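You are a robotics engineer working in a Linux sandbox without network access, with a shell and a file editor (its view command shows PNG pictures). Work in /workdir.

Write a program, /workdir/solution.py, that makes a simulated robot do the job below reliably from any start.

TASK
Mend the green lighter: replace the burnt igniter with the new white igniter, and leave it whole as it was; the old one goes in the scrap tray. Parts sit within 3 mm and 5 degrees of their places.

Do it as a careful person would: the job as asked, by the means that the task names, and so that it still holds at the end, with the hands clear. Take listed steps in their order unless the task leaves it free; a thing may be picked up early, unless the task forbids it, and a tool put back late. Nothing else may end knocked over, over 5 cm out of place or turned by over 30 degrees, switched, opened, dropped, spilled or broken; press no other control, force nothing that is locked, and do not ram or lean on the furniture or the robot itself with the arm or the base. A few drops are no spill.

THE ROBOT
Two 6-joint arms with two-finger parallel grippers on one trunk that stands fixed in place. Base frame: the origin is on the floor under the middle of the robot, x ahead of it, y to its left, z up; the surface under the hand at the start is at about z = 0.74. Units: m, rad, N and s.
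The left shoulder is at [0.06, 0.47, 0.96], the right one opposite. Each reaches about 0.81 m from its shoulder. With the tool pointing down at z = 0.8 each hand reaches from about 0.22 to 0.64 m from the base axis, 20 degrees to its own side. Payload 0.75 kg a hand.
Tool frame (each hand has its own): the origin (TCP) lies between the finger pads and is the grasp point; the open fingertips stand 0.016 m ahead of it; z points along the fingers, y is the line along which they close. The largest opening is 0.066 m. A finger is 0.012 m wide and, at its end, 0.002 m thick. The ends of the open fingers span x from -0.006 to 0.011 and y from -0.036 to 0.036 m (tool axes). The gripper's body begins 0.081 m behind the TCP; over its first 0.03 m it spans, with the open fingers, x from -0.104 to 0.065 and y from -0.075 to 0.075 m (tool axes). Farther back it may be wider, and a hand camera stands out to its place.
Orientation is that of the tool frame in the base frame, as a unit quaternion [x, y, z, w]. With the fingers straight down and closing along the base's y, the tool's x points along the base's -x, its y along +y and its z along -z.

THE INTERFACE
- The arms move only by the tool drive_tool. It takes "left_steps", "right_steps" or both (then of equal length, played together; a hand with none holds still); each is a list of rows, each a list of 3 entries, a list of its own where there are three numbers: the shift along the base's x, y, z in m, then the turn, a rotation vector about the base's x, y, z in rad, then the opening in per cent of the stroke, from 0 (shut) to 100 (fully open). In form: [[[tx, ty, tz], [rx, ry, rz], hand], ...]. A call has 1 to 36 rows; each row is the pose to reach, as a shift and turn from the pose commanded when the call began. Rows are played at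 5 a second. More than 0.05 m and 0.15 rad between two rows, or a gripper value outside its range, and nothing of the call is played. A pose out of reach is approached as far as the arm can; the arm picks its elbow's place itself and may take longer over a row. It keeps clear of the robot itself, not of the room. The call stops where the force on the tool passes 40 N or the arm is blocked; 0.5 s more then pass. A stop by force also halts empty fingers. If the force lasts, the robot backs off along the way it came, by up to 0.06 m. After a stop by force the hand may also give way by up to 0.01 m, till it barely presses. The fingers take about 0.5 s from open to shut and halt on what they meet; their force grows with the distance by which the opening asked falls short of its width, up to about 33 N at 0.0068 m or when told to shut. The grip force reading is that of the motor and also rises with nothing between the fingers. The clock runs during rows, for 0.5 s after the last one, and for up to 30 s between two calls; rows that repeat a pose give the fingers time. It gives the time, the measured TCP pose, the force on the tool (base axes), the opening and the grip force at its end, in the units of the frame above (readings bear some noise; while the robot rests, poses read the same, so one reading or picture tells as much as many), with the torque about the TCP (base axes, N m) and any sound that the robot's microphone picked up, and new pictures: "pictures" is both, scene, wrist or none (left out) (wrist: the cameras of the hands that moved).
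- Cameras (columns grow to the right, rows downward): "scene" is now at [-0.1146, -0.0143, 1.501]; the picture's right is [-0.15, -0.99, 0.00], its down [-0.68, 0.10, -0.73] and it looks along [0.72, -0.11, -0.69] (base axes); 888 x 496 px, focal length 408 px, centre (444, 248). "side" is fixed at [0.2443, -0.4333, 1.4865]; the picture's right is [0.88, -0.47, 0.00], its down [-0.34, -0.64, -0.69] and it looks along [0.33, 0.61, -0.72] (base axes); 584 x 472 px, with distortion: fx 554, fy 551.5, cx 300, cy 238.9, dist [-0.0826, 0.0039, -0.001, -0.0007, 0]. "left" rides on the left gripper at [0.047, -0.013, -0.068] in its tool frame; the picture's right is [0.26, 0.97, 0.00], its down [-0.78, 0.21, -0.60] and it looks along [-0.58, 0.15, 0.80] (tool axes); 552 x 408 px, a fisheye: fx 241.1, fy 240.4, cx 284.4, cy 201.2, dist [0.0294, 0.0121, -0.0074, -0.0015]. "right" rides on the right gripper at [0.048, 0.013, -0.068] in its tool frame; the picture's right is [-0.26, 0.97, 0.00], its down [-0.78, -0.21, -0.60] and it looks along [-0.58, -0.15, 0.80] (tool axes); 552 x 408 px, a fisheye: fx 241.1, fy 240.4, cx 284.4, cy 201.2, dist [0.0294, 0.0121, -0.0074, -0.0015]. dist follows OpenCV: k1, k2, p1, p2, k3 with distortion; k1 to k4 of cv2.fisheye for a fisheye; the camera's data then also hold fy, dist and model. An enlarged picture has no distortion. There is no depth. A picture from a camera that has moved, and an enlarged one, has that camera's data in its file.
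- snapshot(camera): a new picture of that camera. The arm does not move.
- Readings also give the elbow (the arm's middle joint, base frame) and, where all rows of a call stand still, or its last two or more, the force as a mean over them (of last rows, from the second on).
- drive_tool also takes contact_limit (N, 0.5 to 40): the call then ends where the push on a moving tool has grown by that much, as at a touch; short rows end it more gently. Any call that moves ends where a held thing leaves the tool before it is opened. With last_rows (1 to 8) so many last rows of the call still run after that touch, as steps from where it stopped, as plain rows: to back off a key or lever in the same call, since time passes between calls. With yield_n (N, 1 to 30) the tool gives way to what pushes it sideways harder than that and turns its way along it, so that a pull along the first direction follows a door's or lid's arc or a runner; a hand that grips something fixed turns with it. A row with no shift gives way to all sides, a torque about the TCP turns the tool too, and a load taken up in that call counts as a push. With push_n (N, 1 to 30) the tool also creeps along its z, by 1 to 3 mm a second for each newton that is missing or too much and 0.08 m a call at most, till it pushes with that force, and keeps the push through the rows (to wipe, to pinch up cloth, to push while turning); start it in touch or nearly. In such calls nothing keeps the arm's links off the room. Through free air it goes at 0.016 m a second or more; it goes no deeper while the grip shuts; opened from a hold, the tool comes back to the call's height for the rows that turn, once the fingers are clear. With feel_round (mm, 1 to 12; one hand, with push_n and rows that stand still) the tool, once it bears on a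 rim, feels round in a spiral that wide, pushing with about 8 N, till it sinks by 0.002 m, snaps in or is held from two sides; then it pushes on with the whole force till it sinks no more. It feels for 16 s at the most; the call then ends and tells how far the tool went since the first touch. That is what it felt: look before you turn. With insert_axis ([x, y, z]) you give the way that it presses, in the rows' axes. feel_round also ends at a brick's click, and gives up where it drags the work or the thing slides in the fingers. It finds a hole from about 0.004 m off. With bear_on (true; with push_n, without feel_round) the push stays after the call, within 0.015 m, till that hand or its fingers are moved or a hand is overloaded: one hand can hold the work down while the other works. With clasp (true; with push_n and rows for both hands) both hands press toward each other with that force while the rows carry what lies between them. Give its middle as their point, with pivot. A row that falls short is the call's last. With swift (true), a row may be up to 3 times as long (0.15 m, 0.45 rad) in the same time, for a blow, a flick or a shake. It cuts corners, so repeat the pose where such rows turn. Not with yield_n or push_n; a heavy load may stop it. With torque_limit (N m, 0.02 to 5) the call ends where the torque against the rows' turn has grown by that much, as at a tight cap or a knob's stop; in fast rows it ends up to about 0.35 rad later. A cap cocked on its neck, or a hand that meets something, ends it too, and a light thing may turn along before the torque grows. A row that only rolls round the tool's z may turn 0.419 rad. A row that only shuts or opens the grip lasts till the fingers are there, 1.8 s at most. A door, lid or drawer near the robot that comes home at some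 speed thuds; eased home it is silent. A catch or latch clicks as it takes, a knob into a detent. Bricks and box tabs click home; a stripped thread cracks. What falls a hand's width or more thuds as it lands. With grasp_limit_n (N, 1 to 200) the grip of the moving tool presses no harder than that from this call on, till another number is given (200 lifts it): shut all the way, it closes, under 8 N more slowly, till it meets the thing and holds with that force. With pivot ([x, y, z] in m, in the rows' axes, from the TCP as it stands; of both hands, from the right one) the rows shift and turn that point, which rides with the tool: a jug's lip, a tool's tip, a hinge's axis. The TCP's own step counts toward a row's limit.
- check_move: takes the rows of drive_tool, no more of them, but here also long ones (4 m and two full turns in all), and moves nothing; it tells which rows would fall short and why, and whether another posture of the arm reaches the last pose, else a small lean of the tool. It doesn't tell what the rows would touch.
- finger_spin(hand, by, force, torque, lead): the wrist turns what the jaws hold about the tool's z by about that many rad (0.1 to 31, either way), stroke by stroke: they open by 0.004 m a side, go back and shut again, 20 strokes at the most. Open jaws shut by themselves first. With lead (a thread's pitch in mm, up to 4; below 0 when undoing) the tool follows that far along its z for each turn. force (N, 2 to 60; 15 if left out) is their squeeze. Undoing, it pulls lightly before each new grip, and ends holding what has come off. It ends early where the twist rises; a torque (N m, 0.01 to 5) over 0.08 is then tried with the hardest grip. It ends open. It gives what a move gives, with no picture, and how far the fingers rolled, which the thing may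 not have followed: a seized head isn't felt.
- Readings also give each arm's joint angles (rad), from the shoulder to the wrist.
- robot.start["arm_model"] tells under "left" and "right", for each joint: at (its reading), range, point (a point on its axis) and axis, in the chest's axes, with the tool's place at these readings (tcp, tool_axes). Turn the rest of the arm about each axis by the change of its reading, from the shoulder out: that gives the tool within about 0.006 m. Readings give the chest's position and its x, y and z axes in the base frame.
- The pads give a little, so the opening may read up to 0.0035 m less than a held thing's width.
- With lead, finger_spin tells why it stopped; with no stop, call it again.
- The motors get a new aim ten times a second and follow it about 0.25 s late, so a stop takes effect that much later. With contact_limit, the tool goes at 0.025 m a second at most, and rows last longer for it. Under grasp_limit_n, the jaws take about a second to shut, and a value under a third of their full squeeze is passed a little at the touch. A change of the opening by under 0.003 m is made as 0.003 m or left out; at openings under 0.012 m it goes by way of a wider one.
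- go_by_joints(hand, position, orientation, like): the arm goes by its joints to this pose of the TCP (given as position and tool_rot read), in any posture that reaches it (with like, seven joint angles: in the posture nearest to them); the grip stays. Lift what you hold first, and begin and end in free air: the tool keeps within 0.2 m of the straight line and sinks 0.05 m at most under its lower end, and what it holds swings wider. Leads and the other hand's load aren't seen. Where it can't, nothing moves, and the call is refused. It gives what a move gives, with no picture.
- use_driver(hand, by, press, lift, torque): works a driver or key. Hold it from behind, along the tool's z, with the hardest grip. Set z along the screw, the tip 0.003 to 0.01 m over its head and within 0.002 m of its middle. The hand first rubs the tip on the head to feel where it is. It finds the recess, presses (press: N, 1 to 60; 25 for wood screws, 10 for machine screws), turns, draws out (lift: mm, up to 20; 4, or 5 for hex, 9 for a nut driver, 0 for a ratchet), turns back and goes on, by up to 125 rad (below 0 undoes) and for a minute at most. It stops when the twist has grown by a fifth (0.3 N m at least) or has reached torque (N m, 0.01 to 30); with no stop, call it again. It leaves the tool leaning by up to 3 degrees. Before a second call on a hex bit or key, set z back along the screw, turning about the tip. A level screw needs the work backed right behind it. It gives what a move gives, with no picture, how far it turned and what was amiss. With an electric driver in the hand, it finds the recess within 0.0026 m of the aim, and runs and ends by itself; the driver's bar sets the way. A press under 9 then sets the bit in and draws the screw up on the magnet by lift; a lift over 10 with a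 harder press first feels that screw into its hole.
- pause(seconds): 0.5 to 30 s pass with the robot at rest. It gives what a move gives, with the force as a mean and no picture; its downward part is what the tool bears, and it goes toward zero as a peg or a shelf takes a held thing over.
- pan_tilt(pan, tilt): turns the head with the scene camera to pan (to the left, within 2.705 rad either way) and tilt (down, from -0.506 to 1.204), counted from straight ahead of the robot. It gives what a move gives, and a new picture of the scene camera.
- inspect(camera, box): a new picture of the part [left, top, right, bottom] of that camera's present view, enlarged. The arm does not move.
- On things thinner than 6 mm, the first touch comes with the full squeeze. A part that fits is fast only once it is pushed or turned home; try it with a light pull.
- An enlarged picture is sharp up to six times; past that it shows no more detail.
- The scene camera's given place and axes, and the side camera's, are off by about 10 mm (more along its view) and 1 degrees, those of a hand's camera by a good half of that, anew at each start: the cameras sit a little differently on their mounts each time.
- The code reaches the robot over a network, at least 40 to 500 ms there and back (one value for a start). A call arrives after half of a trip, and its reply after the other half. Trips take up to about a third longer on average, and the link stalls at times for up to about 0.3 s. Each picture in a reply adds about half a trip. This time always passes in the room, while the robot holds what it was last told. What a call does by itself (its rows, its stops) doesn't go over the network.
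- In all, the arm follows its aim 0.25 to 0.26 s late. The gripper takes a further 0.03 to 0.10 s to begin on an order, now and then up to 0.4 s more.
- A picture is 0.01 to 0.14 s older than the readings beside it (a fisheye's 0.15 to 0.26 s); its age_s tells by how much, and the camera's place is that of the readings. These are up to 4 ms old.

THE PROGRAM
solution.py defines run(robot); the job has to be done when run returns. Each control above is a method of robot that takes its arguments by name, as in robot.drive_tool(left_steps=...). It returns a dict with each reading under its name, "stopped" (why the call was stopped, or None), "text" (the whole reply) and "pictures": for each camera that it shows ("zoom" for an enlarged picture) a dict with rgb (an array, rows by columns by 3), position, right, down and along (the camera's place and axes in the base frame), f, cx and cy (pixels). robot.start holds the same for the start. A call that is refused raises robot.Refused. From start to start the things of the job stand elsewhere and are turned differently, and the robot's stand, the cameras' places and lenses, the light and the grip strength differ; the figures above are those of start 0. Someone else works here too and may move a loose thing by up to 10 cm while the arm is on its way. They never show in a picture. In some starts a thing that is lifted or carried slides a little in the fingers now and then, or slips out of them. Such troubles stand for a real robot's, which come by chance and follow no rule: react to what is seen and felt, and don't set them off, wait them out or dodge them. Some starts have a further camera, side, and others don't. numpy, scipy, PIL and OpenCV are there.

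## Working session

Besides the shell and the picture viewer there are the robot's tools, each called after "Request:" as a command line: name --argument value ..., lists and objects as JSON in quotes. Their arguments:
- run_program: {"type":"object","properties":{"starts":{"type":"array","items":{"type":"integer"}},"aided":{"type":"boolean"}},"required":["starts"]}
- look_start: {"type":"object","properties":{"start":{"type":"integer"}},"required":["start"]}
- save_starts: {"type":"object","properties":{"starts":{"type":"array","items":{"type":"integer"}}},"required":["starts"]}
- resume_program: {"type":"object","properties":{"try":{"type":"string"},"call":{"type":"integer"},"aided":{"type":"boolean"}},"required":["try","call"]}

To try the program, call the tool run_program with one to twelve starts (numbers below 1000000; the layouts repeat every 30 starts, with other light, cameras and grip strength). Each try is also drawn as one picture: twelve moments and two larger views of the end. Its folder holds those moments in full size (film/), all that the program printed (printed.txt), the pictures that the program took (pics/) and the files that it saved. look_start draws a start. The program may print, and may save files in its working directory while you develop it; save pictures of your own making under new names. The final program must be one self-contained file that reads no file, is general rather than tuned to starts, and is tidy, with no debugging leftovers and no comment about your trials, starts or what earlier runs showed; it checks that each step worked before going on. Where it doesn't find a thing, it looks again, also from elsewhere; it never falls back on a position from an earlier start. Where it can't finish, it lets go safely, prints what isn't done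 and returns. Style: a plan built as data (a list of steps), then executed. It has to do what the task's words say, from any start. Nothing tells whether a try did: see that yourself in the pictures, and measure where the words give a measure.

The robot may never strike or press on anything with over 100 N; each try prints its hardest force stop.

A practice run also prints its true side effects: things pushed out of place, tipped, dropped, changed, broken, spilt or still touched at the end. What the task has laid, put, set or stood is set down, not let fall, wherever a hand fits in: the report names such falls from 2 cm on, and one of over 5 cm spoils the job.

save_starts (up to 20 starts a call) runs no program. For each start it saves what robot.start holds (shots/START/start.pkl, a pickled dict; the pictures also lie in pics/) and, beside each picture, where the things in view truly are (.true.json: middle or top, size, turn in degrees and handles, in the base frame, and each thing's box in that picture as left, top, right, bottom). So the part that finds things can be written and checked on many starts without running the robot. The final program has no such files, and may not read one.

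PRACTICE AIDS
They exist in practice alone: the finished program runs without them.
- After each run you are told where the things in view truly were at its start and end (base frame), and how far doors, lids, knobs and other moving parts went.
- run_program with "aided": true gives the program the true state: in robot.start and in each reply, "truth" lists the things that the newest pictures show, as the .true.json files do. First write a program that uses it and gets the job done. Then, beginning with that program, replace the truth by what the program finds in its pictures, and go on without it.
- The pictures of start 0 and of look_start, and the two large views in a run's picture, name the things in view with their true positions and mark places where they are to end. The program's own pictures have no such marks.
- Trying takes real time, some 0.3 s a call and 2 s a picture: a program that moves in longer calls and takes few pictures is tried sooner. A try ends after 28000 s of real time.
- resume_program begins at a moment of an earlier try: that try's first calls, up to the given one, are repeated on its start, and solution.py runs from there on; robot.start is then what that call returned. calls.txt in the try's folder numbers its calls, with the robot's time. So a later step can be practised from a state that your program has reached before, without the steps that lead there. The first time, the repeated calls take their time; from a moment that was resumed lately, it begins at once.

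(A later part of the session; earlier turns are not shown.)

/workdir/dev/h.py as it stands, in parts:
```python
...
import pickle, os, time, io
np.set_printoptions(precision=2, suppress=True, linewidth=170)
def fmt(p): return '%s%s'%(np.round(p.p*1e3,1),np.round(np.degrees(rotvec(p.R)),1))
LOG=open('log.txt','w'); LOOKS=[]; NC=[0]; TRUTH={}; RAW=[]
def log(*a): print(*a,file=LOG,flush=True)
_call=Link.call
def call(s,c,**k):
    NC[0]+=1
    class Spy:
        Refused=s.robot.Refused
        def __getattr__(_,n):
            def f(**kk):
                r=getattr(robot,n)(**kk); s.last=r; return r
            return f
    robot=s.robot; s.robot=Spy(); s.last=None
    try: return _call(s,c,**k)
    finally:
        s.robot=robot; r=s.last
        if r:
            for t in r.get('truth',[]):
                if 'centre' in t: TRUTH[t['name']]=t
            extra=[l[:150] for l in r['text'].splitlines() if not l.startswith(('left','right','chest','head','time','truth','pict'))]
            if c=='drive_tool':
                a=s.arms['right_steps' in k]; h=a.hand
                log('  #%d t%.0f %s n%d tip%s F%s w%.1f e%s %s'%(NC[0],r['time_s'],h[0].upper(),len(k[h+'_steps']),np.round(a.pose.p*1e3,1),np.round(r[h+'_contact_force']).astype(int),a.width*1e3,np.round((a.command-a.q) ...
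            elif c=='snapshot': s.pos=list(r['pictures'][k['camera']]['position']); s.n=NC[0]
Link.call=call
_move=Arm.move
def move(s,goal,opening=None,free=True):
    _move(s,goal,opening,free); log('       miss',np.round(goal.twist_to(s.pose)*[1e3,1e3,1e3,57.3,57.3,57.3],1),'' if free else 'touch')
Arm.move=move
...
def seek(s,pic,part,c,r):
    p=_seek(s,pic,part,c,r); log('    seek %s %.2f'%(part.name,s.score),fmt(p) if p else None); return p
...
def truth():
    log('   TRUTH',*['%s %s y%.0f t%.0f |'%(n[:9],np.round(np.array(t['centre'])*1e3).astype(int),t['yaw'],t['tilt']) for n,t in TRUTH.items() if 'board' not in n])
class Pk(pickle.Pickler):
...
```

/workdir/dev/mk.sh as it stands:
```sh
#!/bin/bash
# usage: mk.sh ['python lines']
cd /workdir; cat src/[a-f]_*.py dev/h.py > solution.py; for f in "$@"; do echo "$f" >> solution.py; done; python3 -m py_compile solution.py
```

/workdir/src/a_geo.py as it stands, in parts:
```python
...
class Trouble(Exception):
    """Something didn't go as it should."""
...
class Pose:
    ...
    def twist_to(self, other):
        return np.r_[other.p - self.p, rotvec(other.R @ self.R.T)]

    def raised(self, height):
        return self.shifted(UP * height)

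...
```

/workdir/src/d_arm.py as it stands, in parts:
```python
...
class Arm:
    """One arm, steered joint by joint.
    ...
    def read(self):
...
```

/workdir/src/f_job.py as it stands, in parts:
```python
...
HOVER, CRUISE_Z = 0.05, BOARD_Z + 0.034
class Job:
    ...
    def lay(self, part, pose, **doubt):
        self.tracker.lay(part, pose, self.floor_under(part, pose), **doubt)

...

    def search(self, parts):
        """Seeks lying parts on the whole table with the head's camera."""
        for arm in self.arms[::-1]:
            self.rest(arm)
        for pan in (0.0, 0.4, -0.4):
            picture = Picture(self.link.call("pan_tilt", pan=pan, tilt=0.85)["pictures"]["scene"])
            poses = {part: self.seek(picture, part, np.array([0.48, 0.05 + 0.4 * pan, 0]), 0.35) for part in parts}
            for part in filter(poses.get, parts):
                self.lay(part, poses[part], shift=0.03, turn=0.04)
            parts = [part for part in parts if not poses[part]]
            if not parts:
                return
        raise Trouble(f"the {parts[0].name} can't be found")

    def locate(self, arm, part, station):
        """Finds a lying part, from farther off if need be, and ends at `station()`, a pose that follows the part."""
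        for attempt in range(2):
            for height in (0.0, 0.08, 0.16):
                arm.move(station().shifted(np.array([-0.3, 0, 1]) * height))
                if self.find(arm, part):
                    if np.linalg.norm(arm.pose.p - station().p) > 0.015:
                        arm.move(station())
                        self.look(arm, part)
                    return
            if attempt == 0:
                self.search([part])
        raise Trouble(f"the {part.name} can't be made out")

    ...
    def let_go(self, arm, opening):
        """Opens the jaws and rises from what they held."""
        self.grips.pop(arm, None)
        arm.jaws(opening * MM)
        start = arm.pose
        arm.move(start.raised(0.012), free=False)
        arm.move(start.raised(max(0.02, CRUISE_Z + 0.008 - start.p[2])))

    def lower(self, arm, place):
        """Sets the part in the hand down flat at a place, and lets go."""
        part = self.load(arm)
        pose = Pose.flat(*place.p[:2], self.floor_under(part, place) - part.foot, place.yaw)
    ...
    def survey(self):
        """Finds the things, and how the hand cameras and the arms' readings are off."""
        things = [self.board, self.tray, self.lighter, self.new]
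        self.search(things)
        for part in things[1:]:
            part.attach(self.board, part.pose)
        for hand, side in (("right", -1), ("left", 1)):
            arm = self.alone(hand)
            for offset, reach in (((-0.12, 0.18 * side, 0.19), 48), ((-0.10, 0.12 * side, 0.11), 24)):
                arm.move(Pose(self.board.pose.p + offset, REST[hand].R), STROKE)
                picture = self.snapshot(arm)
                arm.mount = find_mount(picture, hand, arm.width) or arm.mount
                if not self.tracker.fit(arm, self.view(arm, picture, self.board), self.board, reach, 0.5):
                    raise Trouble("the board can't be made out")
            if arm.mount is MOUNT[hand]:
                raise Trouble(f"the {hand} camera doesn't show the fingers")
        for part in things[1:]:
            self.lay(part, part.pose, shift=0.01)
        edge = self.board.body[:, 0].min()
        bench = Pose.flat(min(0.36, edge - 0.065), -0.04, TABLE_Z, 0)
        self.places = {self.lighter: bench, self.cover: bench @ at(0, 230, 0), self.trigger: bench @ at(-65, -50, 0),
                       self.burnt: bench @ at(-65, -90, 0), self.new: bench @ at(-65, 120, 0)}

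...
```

```bash
cd /workdir; cut -c1-200 runs/038_start1/log.txt
```

```text
=== 0 find the things (call 0)
  #1 t4 R n16 tip[ 328.3 -300.5  909.8] F[8 3 0] w66.0 e[  678   789 -1446  -472   754  -632] 
       miss [-1.7 -0.5  9.8 -1.3 -0.6 -0.4] 
  #2 t8 L n16 tip[328.4 340.7 903.2] F[ 8 -1 -2] w66.0 e[ 305  123 -520 -483  411 -989] 
       miss [-1.6  0.7  3.2  1.   0.1 -0.5] 
    seek board 0.88 [525.5 110.6 751. ][  -0.   -0. -180.]
    seek scrap tray 0.66 [ 465.3 -130.3  751. ][  -0.   -0. -180.]
    seek lighter 0.86 [553.5 139.3 740. ][ 0.   0.  -1.3]
    seek new igniter 0.69 [470.9 278.4 740. ][0. 0. 0.]
  #4 t22 R n11 tip[407.2 -72.8 919.6] F[-8 -6 -1] w66.0 e[-437 -557  840  152 -137 -588] 
       miss [  1.7  -3.4 -21.4  -1.2   1.4   0.6] 
    mount right [-2.4 -3.9  4.6][-0.1 -0.   0.5]
    fit[0] #5 R board r48 ok 1.00 n108 chi3 d[40.2 -1.4 -4.4 -1.  -0.4 -3.2] tipd[-5.4  4.6  2. ] 
  #6 t25 R n6 tip[452.6  -0.3 858.1] F[-11 -12   0] w66.0 e[ -47 -334  395   80   -7 -130] 
       miss [-1.2 -0.3 -2.9 -0.1 -0.   0.2] 
    mount right [-2.4 -3.8  4.6][ 0.  -0.1  0.5]
    fit[1] #7 R board r24 ok 0.86 n107 chi11 d[-1.2 -0.1  2.6 -0.   1.8  0.1] tipd[ 5.2  0.6 -5.9] 
  #8 t30 R n15 tip[ 334.6 -297.7  911.2] F[ 9  3 -2] w66.0 e[  471   928 -1211  -145    83   582] 
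       miss [ 4.6  2.3 11.2  0.4 -1.5 -1. ] 
  #9 t32 L n7 tip[441.6 301.6 930.6] F[-9  2 -2] w66.0 e[ -59 -330  514   58 -171 -173] 
       miss [  0.7   1.1 -10.5   0.3   1.1   0.3] 
    mount left [0.1 1.4 4.6][-0.7 -0.3  0.3]
    fit[2] #10 L board r48 ok 1.00 n130 chi1 d[-10.6   0.4  -1.8   0.1   0.6   0.8] tipd[3.5 2.6 0.1] 
  #11 t35 L n5 tip[455.  244.5 860.5] F[-8  4  2] w66.0 e[-142 -172   11  -17  198  -65] 
       miss [-0.3  1.8 -0.5  0.2  0.6  0.4] 
    mount left [-0.1  1.4  4.6][-0.6 -0.2  0.3]
    fit[3] #12 L board r24 ok 1.00 n115 chi5 d[ 2.3  1.3  0.5 -0.1  0.5  0.2] tipd[ 0.  -2.9 -1. ] 
   TRUTH white ign [485 284 757] y-90 t0 | green cas [572 202 771] y-90 t0 | nose coll [565 116 764] y88 t90 | scrap tra [ 485 -135  762] y-90 t0 | green lig [572 146 760] y-90 t0 | gas light [813  86
=== 1 lay the lighter where both hands reach it (call 12)
  #13 t38 L n7 tip[585.7 199.7 805. ] F[-16   5   2] w66.0 e[  12 -536  790   78 -257  -95] 
       miss [-2.  -1.6 -3.  -0.5 -0.  -0.5] 
    fit[4] #14 L board r11 ok 1.00 n131 chi1 d[-0.2  0.8 -1.5  0.3 -0.2 -0.1] tipd[-0.5 -0.7  1. ] 
    seek lighter 0.97 [573.9 145.4 751. ][ 0.   0.  -1.3]
    fit[5] #14 L lighter r4 ok 0.99 n183 chi1 d[ 0.8  1.1 -0.2 -0.   0.   0.5] tipd[-0.3 -0.7  0.2] [574.3 145.8 750.9][-0.  -0.  -0.8]
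  #15 t40 L n2 tip[574.4 198.7 779.1] F[16 -5 -4] w66.0 e[ -22    8 -104   25   88  -21] 
       miss [-0.1  0.9 -4.8  0.4  0.5 -0.1] 
    fit[6] #16 L lighter r4 ok 0.99 n183 chi0 d[0.1 0.1 0.1 0.  0.  0. ] tipd[-0.  -0.  -0.1] [574.5 145.9 750.9][-0.   0.  -0.7]
    fit[7] #16 L board r6 ok 1.00 n66 chi0 d[ 0.  0. -0.  0. -0.  0.] tipd[ 0. -0.  0.] 
  #17 t42 L n2 tip[574.  198.6 769.8] F[2 0 4] w66.0 e[ -6 -47  -8  21  24 -18] 
       miss [-0.5  0.8 -1.1  0.3  0.1  0.6] 
  #18 t43 L n2 tip[574.6 197.7 761.3] F[-14   3   4] w66.0 e[ -3 -18  18  20  -2  -9] 
       miss [ 0.1 -0.2 -0.6 -0.1  0.3  0. ] 
  #19 t44 L n2 tip[574.7 198.6 757.5] F[0 1 3] w66.0 e[ -8   0 -12  26   5 -19] 
       miss [ 0.2  0.7 -0.4 -0.  -0.2 -0.1] 
    fit[8] #20 L lighter r4 ok 0.99 n160 chi0 d[-0.   0.3 -0.  -0.   0.   0. ] tipd[ 0. -0.  0.] [574.4 146.1 750.9][-0.   0.  -0.7]
    fit[9] #20 L board r6 ok 1.00 n32 chi0 d[-0.   0.  -0.1  0.   0.  -0. ] tipd[ 0.  -0.   0.1] 
  #21 t47 L n5 tip[574.3 198.6 756.9] F[0 1 7] w49.1 e[ -3   4   1  24  -3 -27] 
    fit[10] #22 L lighter(held) r4 ok 0.95 n139 chi0 d[-0.3  0.1 -0.1 -0.1 -0.1 -0.1] tipd[0. 0. 0.] [574.1 146.2 750.9][-0.1 -0.1 -0.8]
    fit[11] #22 L board r6 ok 1.00 n32 chi0 d[ 0.   0.  -0.2  0.  -0.  -0. ] tipd[-0.  -0.   0.1] 
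  #23 t49 L n2 tip[574.5 198.3 759. ] F[13 -4 -7] w49.0 e[ -4   8   2  29  -4 -34] 
       miss [ 0.2 -0.3 -2.   0.2 -0.1  0.1] touch
  #24 t50 L n2 tip[574.3 197.9 766.9] F[14 -6 -6] w49.0 e[ -4 -29  -1  29 -11 -28] 
       miss [ 0.  -0.6 -2.2 -0.  -0.2 -0.1] touch
  #25 t51 L n2 tip[572.2 199.3 787.1] F[ 0  0 -6] w49.0 e[ -7  -7   1  38 -44 -39] 
       miss [-2.2  0.7 -3.9 -0.   0.4 -0.2] 
  #26 t54 L n13 tip[403.7  50.6 794.6] F[-4  3 -1] w0.0 e[0 0 0 0 0 0] stopped in row 10 (left hand): the held thing left the tool; the commanded pose is now the measured onestopped in row 10 (left ha
   TRUTH white ign [485 284 757] y-90 t0 | green cas [450  99 771] y-94 t0 | nose coll [436  13 764] y82 t90 | scrap tra [ 485 -135  762] y-90 t0 | green lig [445  43 760] y-94 t0 | gas light [813  86
!!! TROUBLE a move was stopped: stopped in row 10 (left hand): the held thing left the tool; the commanded pose is now the measured one
  #27 t56 L n5 tip[403.7  50.5 794.6] F[1 0 0] w12.0 e[0 0 0 0 0 0] 
  #28 t58 L n2 tip[405.6  44.9 815.9] F[-1  1 -7] w12.0 e[ -1  36   6 -10 -14   3] 
       miss [ 1.9 -5.5  9.3 -1.7 -0.8 -0.2] touch
  #29 t59 L n2 tip[407.4  46.4 823.8] F[ 0  0 -6] w12.0 e[  5 -17   2   5 -16  -2] 
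       miss [ 3.8 -4.1  9.1 -1.8 -0.7 -0.2] 
  #30 t63 L n14 tip[332.  336.6 911. ] F[ 9 -2 -3] w12.0 e[ 604  718 -773  -59 -220  595] 
       miss [ 2.  -3.4 11.  -0.8 -0.9  0.7] 
```

View /workdir/runs/038_start1/film.png

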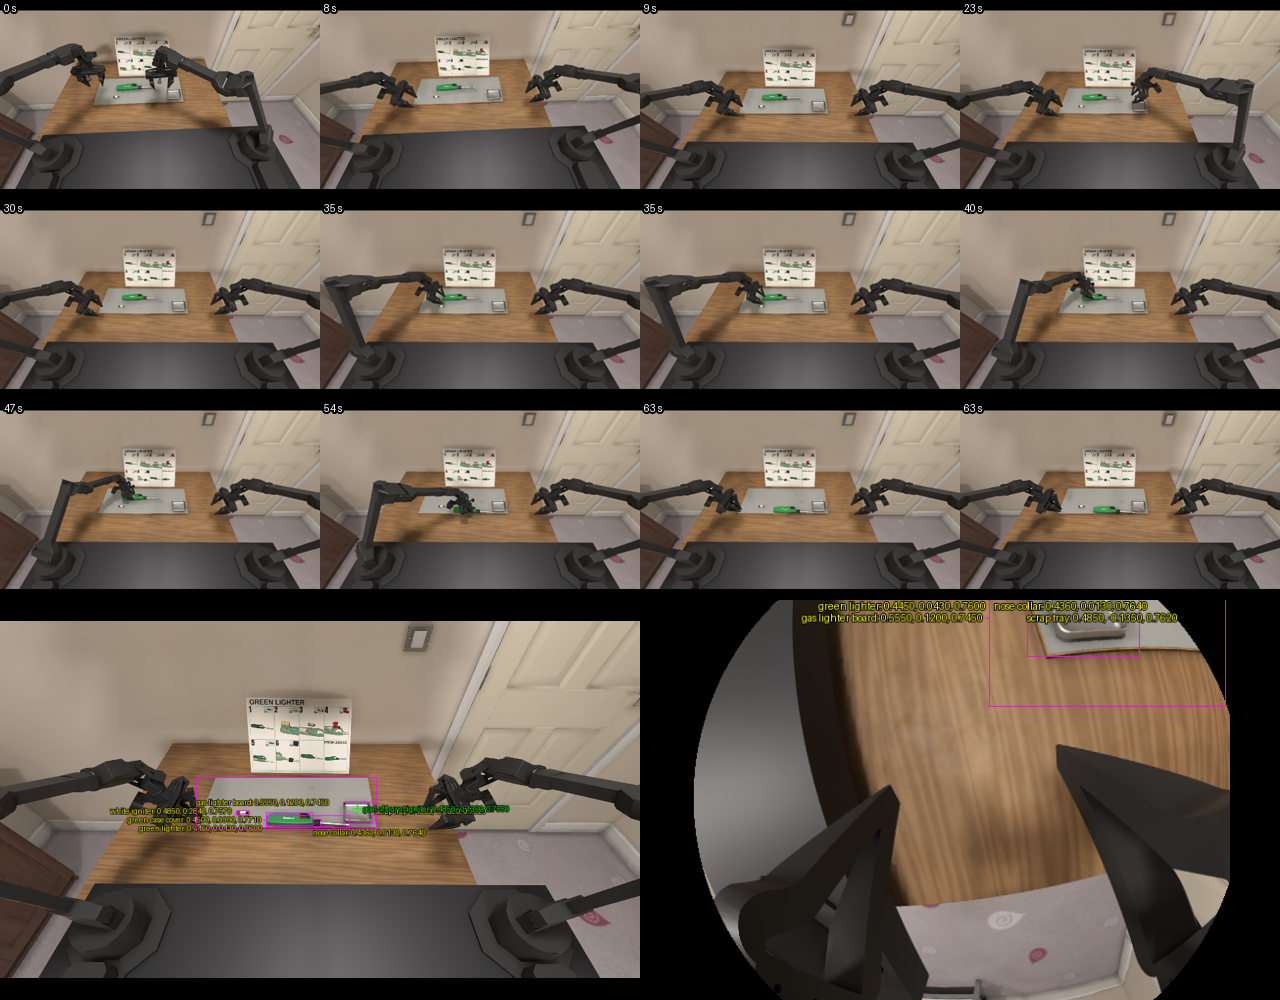

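```bash
cd /workdir; python3 - <<'E'
s=open('src/f_job.py').read()
old=s[s.index("            poses = {part: self.seek(picture"):s.index("        raise Trouble(f\"the {parts[0].name} can't be found\")")]
s=s.replace(old,'''            for part in list(parts):
                pose = self.seek(picture, part, np.array([0.48, 0.05 + 0.4 * pan, 0]), 0.35)
                if pose:
                    self.lay(part, pose, shift=0.03, turn=0.04)
                    parts.remove(part)
            if not parts:
                return
''')
s=s.replace("def search(self, parts):\n        \"\"\"Seeks lying parts on the whole table with the head's camera.\"\"\"\n","def search(self, *parts):\n        \"\"\"Seeks lying parts on the whole table with the head's camera.\"\"\"\n        parts = list(parts)\n").replace("self.search([part])","self.search(part)").replace("self.search(things)","self.search(*things)")
s=s.replace('''        arm.move(start.raised(0.012), free=False)
        arm.move(start.raised(max(0.02, CRUISE_Z + 0.008 - start.p[2])))
''','''        arm.move(start.raised(0.012), free=False)
        for _ in range(3):
            arm.move(start.raised(max(0.02, CRUISE_Z + 0.008 - start.p[2])))
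            if arm.pose.p[2] > CRUISE_Z:
                break
''')
open('src/f_job.py','w').write(s)
s=open('dev/h.py').read()
s=s.replace("""                log('  #%d t%.0f %s n%d tip%s F%s w%.1f e%s %s'%(NC[0],r['time_s'],h[0].upper(),len(k[h+'_steps']),np.round(a.pose.p*1e3,1),np.round(r[h+'_contact_force']).astype(int),a.width*1e3,np.round((a.command-a.q)*1e3).astype(int),(r['stopped'] or '')+' '.join(extra)))""",
"""                print('\\n  #%d t%.0f %s n%d tip%s F%s w%.1f %s'%(NC[0],r['time_s'],h[0].upper(),len(k[h+'_steps']),np.round(a.pose.p*1e3,1),np.round(r[h+'_contact_force']).astype(int),a.width*1e3,' '.join(extra)),end='',file=LOG)""")
s=s.replace("def log(*a): print(*a,file=LOG,flush=True)","def log(*a): print('',file=LOG); print(*a,file=LOG,flush=True,end='')")
s=s.replace("log('       miss',np.round(goal.twist_to(s.pose)*[1e3,1e3,1e3,57.3,57.3,57.3],1),'' if free else 'touch')","print(' miss',np.round(goal.twist_to(s.pose)*[1e3,1e3,1e3,57.3,57.3,57.3],1),'' if free else 'touch',file=LOG,end='')")
s=s.replace("_move=Arm.move","""_play=Arm.play
def play(s,*a,**k):
    _play(s,*a,**k); print(' e%s'%np.round((s.command-s.q)*1e3).astype(int),file=LOG,end='')
Arm.play=play
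_move=Arm.move""")
s=s.replace("if 'board' not in n]","if 'gas l' not in n]")
s=s.replace("np.set_printoptions(precision=2, suppress=True, linewidth=170)","np.set_printoptions(linewidth=200,formatter=dict(float=lambda x:'%.1f'%x,int=lambda x:'%d'%x))")
open('dev/h.py','w').write(s)
E
bash dev/mk.sh 'ATTEMPTS=2'
```

```text
(no output)
```

Request:
run_program --starts '[0,1]' --aided true

```text
start 0: the program ran to its end; ended at 275 s after 213 calls; force stops 0; side effects: gl shell was pushed out of place; picture: runs/039_start0/film.png
truly, at the start (base frame, m): white igniter middle [0.485, 0.285, 0.757], turned -90.0 degrees; red trigger middle [0.574, 0.172, 0.764], turned -90.0 degrees; green case cover middle [0.572, 0.202, 0.771], turned -90.0 degrees; nose collar middle [0.565, 0.116, 0.764], turned 88.0 degrees; scrap tray top [0.485, -0.135, 0.755], turned -90.0 degrees; scrap tray middle [0.485, -0.135, 0.762], turned -90.0 degrees; green lighter middle [0.572, 0.146, 0.76], turned -90.0 degrees; gas lighter board middle [0.555, 0.12, 0.745], turned -90.0 degrees
truly, at the end (base frame, m): gas tank middle [0.363, 0.068, 0.752], turned -92.0 degrees; white igniter middle [0.485, 0.285, 0.757], turned -90.0 degrees; red trigger middle [0.3, -0.06, 0.747], turned -89.0 degrees; green case cover middle [0.358, 0.242, 0.746], turned -90.0 degrees; nose collar middle [0.355, -0.158, 0.752], turned -1.0 degrees; burnt igniter middle [0.299, -0.124, 0.746], turned -90.0 degrees; scrap tray top [0.485, -0.135, 0.755], turned -90.0 degrees; scrap tray middle [0.485, -0.135, 0.762], turned -90.0 degrees; green lighter middle [0.365, -0.04, 0.749], turned -92.0 degrees; gas lighter board middle [0.555, 0.12, 0.745], turned -90.0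 degrees
TROUBLE 3 call 96 the lighter isn't where it should be
TROUBLE 6 call 194 the scrap tray can't be made out
TROUBLE 6 call 213 the burnt igniter is out of reach
NOT DONE 6
0@0 1@12 2@42 3@87 4@128 5@142 6@167 cpu 42

start 1: the program ran to its end; ended at 166 s after 107 calls; force stops 0; side effects: gl shell was pushed out of place; picture: runs/039_start1/film.png
truly, at the start (base frame, m): white igniter middle [0.485, 0.284, 0.757], turned -90.0 degrees; green case cover middle [0.572, 0.202, 0.771], turned -90.0 degrees; nose collar middle [0.565, 0.116, 0.764], turned 88.0 degrees; scrap tray top [0.485, -0.135, 0.755], turned -90.0 degrees; scrap tray middle [0.485, -0.135, 0.762], turned -90.0 degrees; green lighter middle [0.572, 0.146, 0.76], turned -90.0 degrees; gas lighter board middle [0.555, 0.12, 0.745], turned -90.0 degrees
truly, at the end (base frame, m): white igniter middle [0.485, 0.284, 0.757], turned -90.0 degrees; red trigger middle [0.364, -0.023, 0.753], turned -90.0 degrees; green case cover middle [0.361, 0.007, 0.76], turned -90.0 degrees; nose collar middle [0.353, -0.167, 0.752], turned 0.0 degrees; scrap tray top [0.485, -0.135, 0.755], turned -90.0 degrees; scrap tray middle [0.485, -0.135, 0.762], turned -90.0 degrees; green lighter middle [0.361, -0.049, 0.749], turned -90.0 degrees; gas lighter board middle [0.555, 0.12, 0.745], turned -90.0 degrees
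TROUBLE 3 call 92 the lighter isn't where it should be
TROUBLE 3 call 103 the lighter isn't where it should be
NOT DONE 3
0@0 1@12 2@34 3@83 cpu 20
```

```bash
cd /workdir; sed -n '/=== 2/,/=== 4/p' runs/039_start0/log.txt | grep -v "board r" | cut -c1-175
```

```text
=== 2 pull the collar off the case (call 42)
  #43 t68 L n2 tip[357.1 12.7 797.6] F[-2 1 -6] w65.9  e[-9 -32 -12 40 -10 -40] miss [0.1 1.0 0.6 -0.1 -0.1 -0.5] 
    seek lighter 0.77 [359.9 -37.2 740.0][0.0 0.0 1.3]
    fit[21] #44 L lighter r4 ok 0.97 n190 chi2 d[-2.1 -3.0 -0.2 0.0 0.0 -1.3] tipd[0.6 0.8 0.1] [358.4 -39.3 740.0][-0.0 -0.0 0.0]
  #45 t70 L n3 tip[357.3 12.3 773.4] F[2 0 4] w65.9  e[-6 11 1 54 -12 -55] miss [-0.5 -0.4 0.4 -0.0 0.1 0.4] 
    fit[22] #46 L lighter r4 ok 0.99 n183 chi1 d[-0.4 -0.4 0.3 0.0 0.0 -0.1] tipd[0.0 0.0 -0.3] [358.1 -39.7 740.0][0.0 0.0 -0.0]
  #47 t72 L n2 tip[358.9 11.5 761.7] F[-3 2 4] w65.9  e[-10 14 -11 49 -7 -51] miss [1.2 -0.7 1.7 -0.4 -0.1 0.3] 
  #48 t73 L n2 tip[357.5 12.3 750.7] F[-5 7 2] w65.9  e[-6 13 -12 53 -7 -57] miss [-0.2 0.1 -0.3 0.0 -0.1 0.2] 
  #49 t74 L n2 tip[356.5 13.1 745.1] F[-6 6 5] w65.9  e[-11 10 -13 46 -11 -48] miss [-1.2 0.9 -1.9 0.1 0.3 -0.1] 
    fit[24] #50 L lighter r4 ok 0.99 n179 chi0 d[0.2 -0.1 -0.0 -0.0 0.0 -0.0] tipd[-0.1 0.1 0.1] [358.4 -39.8 740.0][-0.0 0.0 -0.0]
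  #51 t75 L n2 tip[360.4 12.8 762.6] F[1 0 -6] w65.9  e[-9 -29 -10 59 -7 -60] miss [2.6 0.6 2.6 0.1 -0.4 0.3] 
  #52 t76 L n2 tip[357.6 11.7 751.2] F[-2 4 4] w65.9  e[-4 12 -10 45 -12 -46] miss [-0.2 -0.5 0.2 -0.2 0.2 -0.2] 
  #53 t77 L n2 tip[357.4 12.3 747.1] F[-2 3 3] w65.9  e[-3 12 -9 41 -16 -41] miss [-0.5 0.2 0.1 -0.1 0.3 -0.1] 
    fit[26] #54 L lighter r4 ok 0.99 n183 chi0 d[0.2 0.2 0.1 -0.0 0.0 0.0] tipd[-0.0 0.0 -0.1] [358.6 -39.6 740.0][-0.0 0.0 -0.0]
  #55 t79 L n5 tip[357.8 12.3 746.9] F[-5 6 3] w48.9  e[-5 12 -9 50 -13 -53]
  #56 t82 R n12 tip[348.3 -78.7 788.0] F[-5 -6 3] w65.9  e[-7 28 -23 57 -3 -58] miss [-3.4 -9.0 -10.0 -1.6 0.1 0.0] 
    seek lighter 0.46 [356.6 -44.8 740.0][0.0 0.0 -1.3]
    fit[29] #57 R lighter r4 ok 0.84 n101 chi4 d[0.5 5.0 -2.7 -0.0 -0.1 0.6] tipd[-1.0 -2.0 2.7] [356.0 -41.9 740.0][-0.0 -0.0 -0.7]
  #58 t84 R n2 tip[349.6 -72.9 773.7] F[2 1 4] w40.9  e[-6 29 -8 71 -4 -74] miss [0.8 -1.1 -0.2 -0.3 -0.0 -0.3] 
    fit[30] #59 R lighter r4 ok 0.88 n105 chi1 d[-0.5 -0.3 -0.3 -0.0 -0.0 -0.2] tipd[0.1 0.1 0.3] [355.5 -42.1 740.0][0.0 -0.0 -0.9]
  #60 t85 R n2 tip[348.2 -72.6 760.9] F[3 1 3] w40.9  e[-7 29 -8 77 -5 -81] miss [-0.1 -0.6 -0.1 -0.2 0.0 -0.1] 
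  #61 t87 R n2 tip[347.3 -72.7 751.7] F[1 2 3] w40.9  e[-12 30 -11 70 -4 -80] miss [-1.1 -0.7 -0.3 -0.0 0.3 -0.3] 
  #62 t88 R n2 tip[348.5 -73.1 747.3] F[-7 -6 4] w40.9  e[-11 29 -22 81 -5 -86] miss [0.1 -1.1 -0.6 -0.3 -0.0 0.0] 
    fit[32] #63 R lighter r4 ok 0.70 n78 chi1 d[-0.6 -1.0 0.0 -0.0 -0.1 -0.0] tipd[0.1 0.4 -0.0] [355.2 -42.7 740.0][0.0 -0.0 -1.0]
  #64 t90 R n5 tip[349.1 -72.1 747.5] F[-6 -5 7] w23.5  e[-10 28 -21 72 -4 -81]
    fit[34] #65 L lighter(held) r4 ok 0.99 n160 chi8 d[2.4 1.4 -0.3 0.1 0.8 0.4] tipd[0.0 0.0 0.0] [357.9 -41.4 739.6][0.1 0.8 -0.6]
  #66 t91 L n2 tip[358.4 11.3 746.5] F[0 0 9] w48.9  e[-10 13 0 41 -10 -48]
  #67 t92 R n2 tip[349.6 -71.9 747.3] F[-2 0 6] w23.5  e[-16 30 -15 63 -2 -69]
  #68 t93 L n2 tip[358.8 11.4 746.5] F[0 -4 7] w48.9  e[-15 15 3 38 -9 -48]
  #69 t94 R n2 tip[351.0 -72.0 747.4] F[-1 4 4] w23.5  e[-21 32 -11 58 2 -65]
  #70 t95 L n2 tip[359.6 11.9 746.4] F[-2 -4 9] w48.7  e[-21 17 8 41 -8 -66]
  #71 t96 R n2 tip[351.0 -72.0 747.3] F[1 9 8] w23.5  e[-26 34 -7 56 2 -65]
  #72 t97 L n2 tip[359.7 12.0 746.4] F[0 -9 9] w48.5  e[-27 20 12 42 -8 -67]
  #73 t98 R n2 tip[351.0 -72.2 747.2] F[-1 9 8] w23.5  e[-32 37 -4 57 5 -67]
  #74 t99 L n2 tip[359.9 12.0 746.3] F[4 -14 8] w48.5  e[-30 22 12 27 -4 -55]
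  #75 t100 R n2 tip[351.0 -72.0 747.1] F[2 15 9] w23.5  e[-37 39 -2 46 7 -60]
  #76 t101 L n2 tip[361.4 13.4 746.1] F[-2 -11 9] w48.3 heard: pop e[-32 25 14 25 -2 -59]
  #77 t102 R n2 tip[352.8 -74.8 746.5] F[-2 11 11] w23.5  e[-37 42 -1 46 8 -69]
  #78 t103 L n2 tip[361.6 13.0 746.7] F[-3 7 3] w48.3  e[3 11 -7 45 -6 -73]
  #79 t104 R n3 tip[354.1 -104.6 746.6] F[3 8 -6] w23.5  e[-24 -9 -9 58 5 -73] miss [-4.1 4.7 -1.8 0.3 0.0 0.2] 
  #80 t106 R n3 tip[355.7 -141.1 747.4] F[4 8 -6] w23.5  e[-23 -10 -10 69 -2 -79] miss [-1.8 -0.9 -1.1 -0.3 0.2 0.3] 
  #81 t107 R n2 tip[359.9 -161.2 748.8] F[3 7 -7] w23.5  e[-26 -9 -8 69 6 -85] miss [0.4 1.2 0.3 -0.0 -0.2 -0.2] 
  #82 t108 R n5 tip[362.6 -163.2 750.0] F[5 5 -6] w40.7  e[-18 -6 -9 67 7 -80]
  #83 t109 R n2 tip[365.7 -162.1 763.6] F[6 6 -7] w40.5  e[-16 -7 -12 48 15 -62] miss [3.0 1.0 1.7 0.6 -0.7 -0.2] touch
  #84 t111 R n3 tip[367.2 -162.2 795.9] F[0 0 -7] w40.5  e[-14 -5 -21 55 16 -66] miss [4.5 1.0 2.9 0.6 -1.0 -0.2] 
  #85 t114 L n5 tip[361.1 11.1 746.4] F[-2 1 -1] w65.5  e[-2 8 -2 53 -4 -62]
  #86 t114 L n2 tip[359.6 9.9 758.1] F[6 -6 -6] w65.5  e[-5 -33 2 46 -9 -51] miss [-1.4 -1.1 -0.3 0.0 0.1 0.0] touch
  #87 t116 L n3 tip[361.0 10.3 793.2] F[0 -1 -5] w65.5  e[-11 -33 -8 46 -10 -45] miss [-0.1 -0.8 0.2 -0.0 -0.1 -0.1] 
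   TRUTH white ign [485 285 757] y-90 t0 | red trigg [366 -18 753] y-91 t0 | green cas [364 13 760] y-91 t0 | nose coll [354 -160 752] y-1 t90 | scrap tra [485 -135 762] y-90 
=== 3 pry the cover off (call 87)
  #88 t119 L n15 tip[334.4 335.5 910.8] F[8 -2 -1] w65.5  e[-13 -6 8 25 -6 -39] miss [4.4 -4.5 10.8 -1.2 -2.1 0.1] 
  #89 t121 R n5 tip[354.8 -89.1 795.3] F[-7 -7 3] w40.5  e[-6 31 -22 52 -3 -53] miss [0.9 -3.1 -0.7 -0.1 0.4 0.3] 
    seek lighter 0.48 [359.4 -47.2 740.0][0.0 0.0 -1.3]
    fit[37] #90 R lighter r4 ok 0.87 n110 chi1 d[-0.7 2.2 -0.5 -0.0 -0.1 -0.4] tipd[0.1 -0.6 0.5] [358.8 -45.5 740.0][-0.0 -0.0 -1.7]
  #91 t123 R n2 tip[351.0 -90.8 771.6] F[2 1 4] w29.4  e[-7 31 -8 73 -5 -79] miss [0.4 -1.5 -0.3 -0.5 0.1 -0.3] 
    fit[38] #92 R lighter r4 ok 0.86 n95 chi1 d[-0.9 -0.0 -0.2 -0.0 -0.1 -0.0] tipd[0.2 0.1 0.2] [358.0 -45.4 740.0][0.0 -0.0 -1.7]
  #93 t124 R n2 tip[350.2 -90.5 758.4] F[2 2 3] w29.4  e[-7 31 -6 91 -7 -103] miss [0.0 -1.3 -0.6 -0.5 0.2 -0.5] 
  #94 t125 R n2 tip[350.8 -90.4 749.7] F[0 1 4] w29.4  e[-13 31 -9 85 -4 -93] miss [0.6 -1.3 -0.2 -0.1 -0.0 -0.2] 
  #95 t126 R n2 tip[351.9 -88.6 746.6] F[-3 -3 3] w29.4  e[-6 33 -24 71 7 -81] miss [1.8 0.6 0.7 0.4 -0.5 -0.3] 
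    fit[40] #96 R lighter r4 NO 0.57 n56 chi0 d[-0.0 0.0 0.0 -0.0 0.0 -0.0] tipd[0.0 0.0 0.0] 
    fit[41] #96 R lighter r11 NO 0.57 n56 chi0 d[-0.0 0.0 0.0 -0.0 0.0 -0.0] tipd[0.0 0.0 0.0] 
    fit[42] #96 R lighter r24 NO 0.47 n44 chi1 d[-0.0 0.0 0.0 -0.0 0.0 -0.0] tipd[0.0 0.0 0.0] 
   TRUTH white ign [485 285 757] y-90 t0 | red trigg [366 -18 753] y-91 t0 | green cas [364 13 760] y-91 t0 | nose coll [354 -160 752] y-1 t90 | scrap tra [485 -135 762] y-90 
!!! TROUBLE the lighter isn't where it should be
  #97 t128 R n5 tip[351.6 -88.5 745.4] F[-3 -4 2] w41.6  e[-6 29 -23 70 8 -73]
  #98 t129 R n2 tip[351.6 -89.1 755.0] F[7 5 -7] w41.6  e[-7 -11 -7 81 5 -92] miss [-0.0 -0.6 -2.4 -0.3 0.0 -0.2] touch
  #99 t131 R n3 tip[351.8 -87.2 790.9] F[1 3 -5] w41.6  e[-14 -15 -14 72 -1 -76] miss [0.1 1.3 -2.1 -0.1 0.1 0.4] 
=== 3 pry the cover off (call 99)
  #100 t132 R n2 tip[350.6 -88.2 796.0] F[7 8 -6] w41.6  e[-13 -16 -2 66 -1 -71] miss [0.5 0.9 0.1 0.2 0.1 0.0] 
    seek lighter 0.50 [357.5 -50.4 740.0][0.0 0.0 -1.3]
    fit[44] #101 R lighter r4 ok 0.87 n112 chi2 d[0.9 4.7 0.1 0.0 0.0 -0.3] tipd[-0.2 -1.4 -0.1] [358.3 -47.1 740.0][-0.0 -0.0 -1.6]
  #102 t134 R n3 tip[349.9 -92.6 772.0] F[1 3 3] w29.4  e[-10 31 -11 59 -1 -67] miss [-0.3 -1.7 -0.0 0.2 0.2 -0.3] 
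    fit[45] #103 R lighter r4 ok 0.88 n98 chi0 d[-0.3 -0.3 -0.3 -0.0 -0.1 -0.2] tipd[0.1 0.2 0.3] [358.0 -47.2 740.0][-0.0 -0.0 -1.8]
  #104 t135 R n2 tip[349.0 -93.1 758.2] F[-6 -6 5] w29.4  e[-6 32 -24 82 -2 -90] miss [-1.0 -2.1 -0.8 -0.6 0.0 -0.1] 
  #105 t136 R n2 tip[351.6 -91.3 749.6] F[-3 -2 4] w29.4  e[-12 30 -20 79 3 -83] miss [1.5 -0.4 -0.4 -0.1 -0.3 0.0] 
  #106 t137 R n2 tip[351.1 -90.9 746.1] F[-4 -3 4] w29.4  e[-5 31 -20 80 4 -90] miss [1.1 0.1 0.1 -0.0 -0.1 -0.4] 
    fit[47] #107 R lighter r4 NO 0.61 n59 chi0 d[-0.0 0.0 0.0 0.0 -0.0 -0.0] tipd[0.0 0.0 0.0] 
    fit[48] #107 R lighter r11 ok 0.61 n59 chi0 d[-0.6 -0.3 0.1 -0.0 -0.0 -0.1] tipd[0.0 0.0 -0.1] [357.7 -47.4 740.0][-0.0 -0.0 -1.9]
  #108 t139 R n5 tip[351.4 -90.3 746.3] F[-3 -4 6] w9.7  e[-6 30 -19 77 4 -81]
  #109 t140 R n2 tip[351.3 -89.9 744.6] F[-4 -8 24] w9.7  e[-5 75 -17 67 4 -75]
  #110 t144 L n17 tip[357.5 -16.6 786.0] F[-8 10 2] w65.5  e[-5 8 -13 35 -10 -34] miss [-3.1 8.8 -21.1 2.2 1.0 -0.3] 
    seek lighter 0.75 [362.9 -41.2 740.0][0.0 0.0 -1.3]
    fit[51] #111 L lighter r4 ok 0.78 n151 chi4 d[-1.7 -0.1 3.7 0.0 0.2 -0.3] tipd[1.3 0.1 -3.7] [362.7 -41.2 740.0][0.0 0.0 -1.6]
  #112 t146 L n3 tip[365.5 -19.7 807.9] F[6 -8 -3] w65.5  e[-10 -39 7 40 -18 -38] miss [0.4 -0.4 0.9 0.1 0.1 -0.2] 
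    fit[52] #113 L lighter r4 ok 0.88 n185 chi1 d[0.4 -0.1 -0.2 0.1 0.1 -0.1] tipd[-0.1 -0.2 0.1] [363.0 -41.7 740.0][0.0 0.0 -1.7]
  #114 t148 L n3 tip[364.2 -19.5 781.8] F[-1 2 2] w65.5  e[-5 4 6 40 -21 -42] miss [-0.6 0.2 -1.2 0.2 0.2 0.1] 
    fit[54] #115 L lighter r4 ok 0.81 n161 chi0 d[-0.1 0.2 -0.2 0.1 0.1 0.1] tipd[-0.0 -0.2 0.2] [362.2 -41.7 740.1][0.0 0.0 -1.7]
  #116 t149 L n2 tip[365.5 -20.1 771.7] F[2 -1 4] w65.5  e[-5 8 5 43 -20 -46] miss [0.4 -0.3 1.7 -0.0 -0.1 0.2] 
  #117 t150 L n2 tip[365.4 -20.2 761.7] F[1 -2 4] w65.5  e[-6 8 4 44 -18 -47] miss [0.3 -0.3 0.6 -0.0 -0.1 0.1] 
  #118 t151 L n2 tip[365.7 -19.0 757.4] F[-1 -1 3] w65.5  e[-8 8 3 42 -21 -41] miss [0.7 0.9 0.3 0.0 -0.0 -0.1] 
    fit[56] #119 L lighter r4 ok 0.76 n148 chi1 d[0.8 0.4 0.2 0.0 0.0 0.1] tipd[-0.1 -0.2 -0.2] [363.3 -41.5 740.1][0.0 0.0 -1.5]
  #120 t153 L n5 tip[366.5 -19.3 756.9] F[3 -2 9] w49.8  e[-9 8 1 42 -14 -41]
  #121 t154 L n2 tip[366.5 -19.1 757.2] F[2 -5 -8] w49.8  e[-10 -40 1 49 -14 -46]
  #122 t155 L n2 tip[366.3 -18.9 757.3] F[4 -5 -14] w49.8  e[-10 -49 1 51 -16 -49]
  #123 t156 L n2 tip[366.2 -18.7 757.4] F[5 -8 -15] w49.8  e[-10 -57 0 51 -17 -49]
  #124 t157 L n2 tip[369.4 -22.9 773.8] F[2 -4 -6] w49.8 heard: pop e[-10 -37 0 51 -18 -48]
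  #125 t158 L n2 tip[367.3 -20.3 789.3] F[-1 1 -6] w49.8  e[-10 -37 -8 40 -9 -33] miss [0.8 -1.0 0.5 -0.3 -0.4 -0.3] 
  #126 t160 R n5 tip[352.7 -88.0 744.7] F[1 1 1] w29.6  e[-6 72 -15 54 11 -67]
  #127 t161 R n3 tip[352.7 -86.2 758.0] F[6 6 -7] w29.6  e[-7 1 -57 -80 76 79] miss [-0.0 1.8 1.2 2.8 -2.3 -0.3] touch
  #128 t162 R n3 tip[353.1 -85.2 794.8] F[-2 2 -7] w29.6  e[-12 3 -71 -56 83 56] miss [0.4 2.8 1.8 3.2 -2.3 -0.2] 
   TRUTH white ign [485 285 757] y-90 t0 | red trigg [369 -15 753] y-92 t0 | green cas [370 11 798] y-92 t2 | nose coll [355 -158 752] y-1 t90 | scrap tra [485 -135 762] y-90 
=== 4 put the cover aside (call 128)
```

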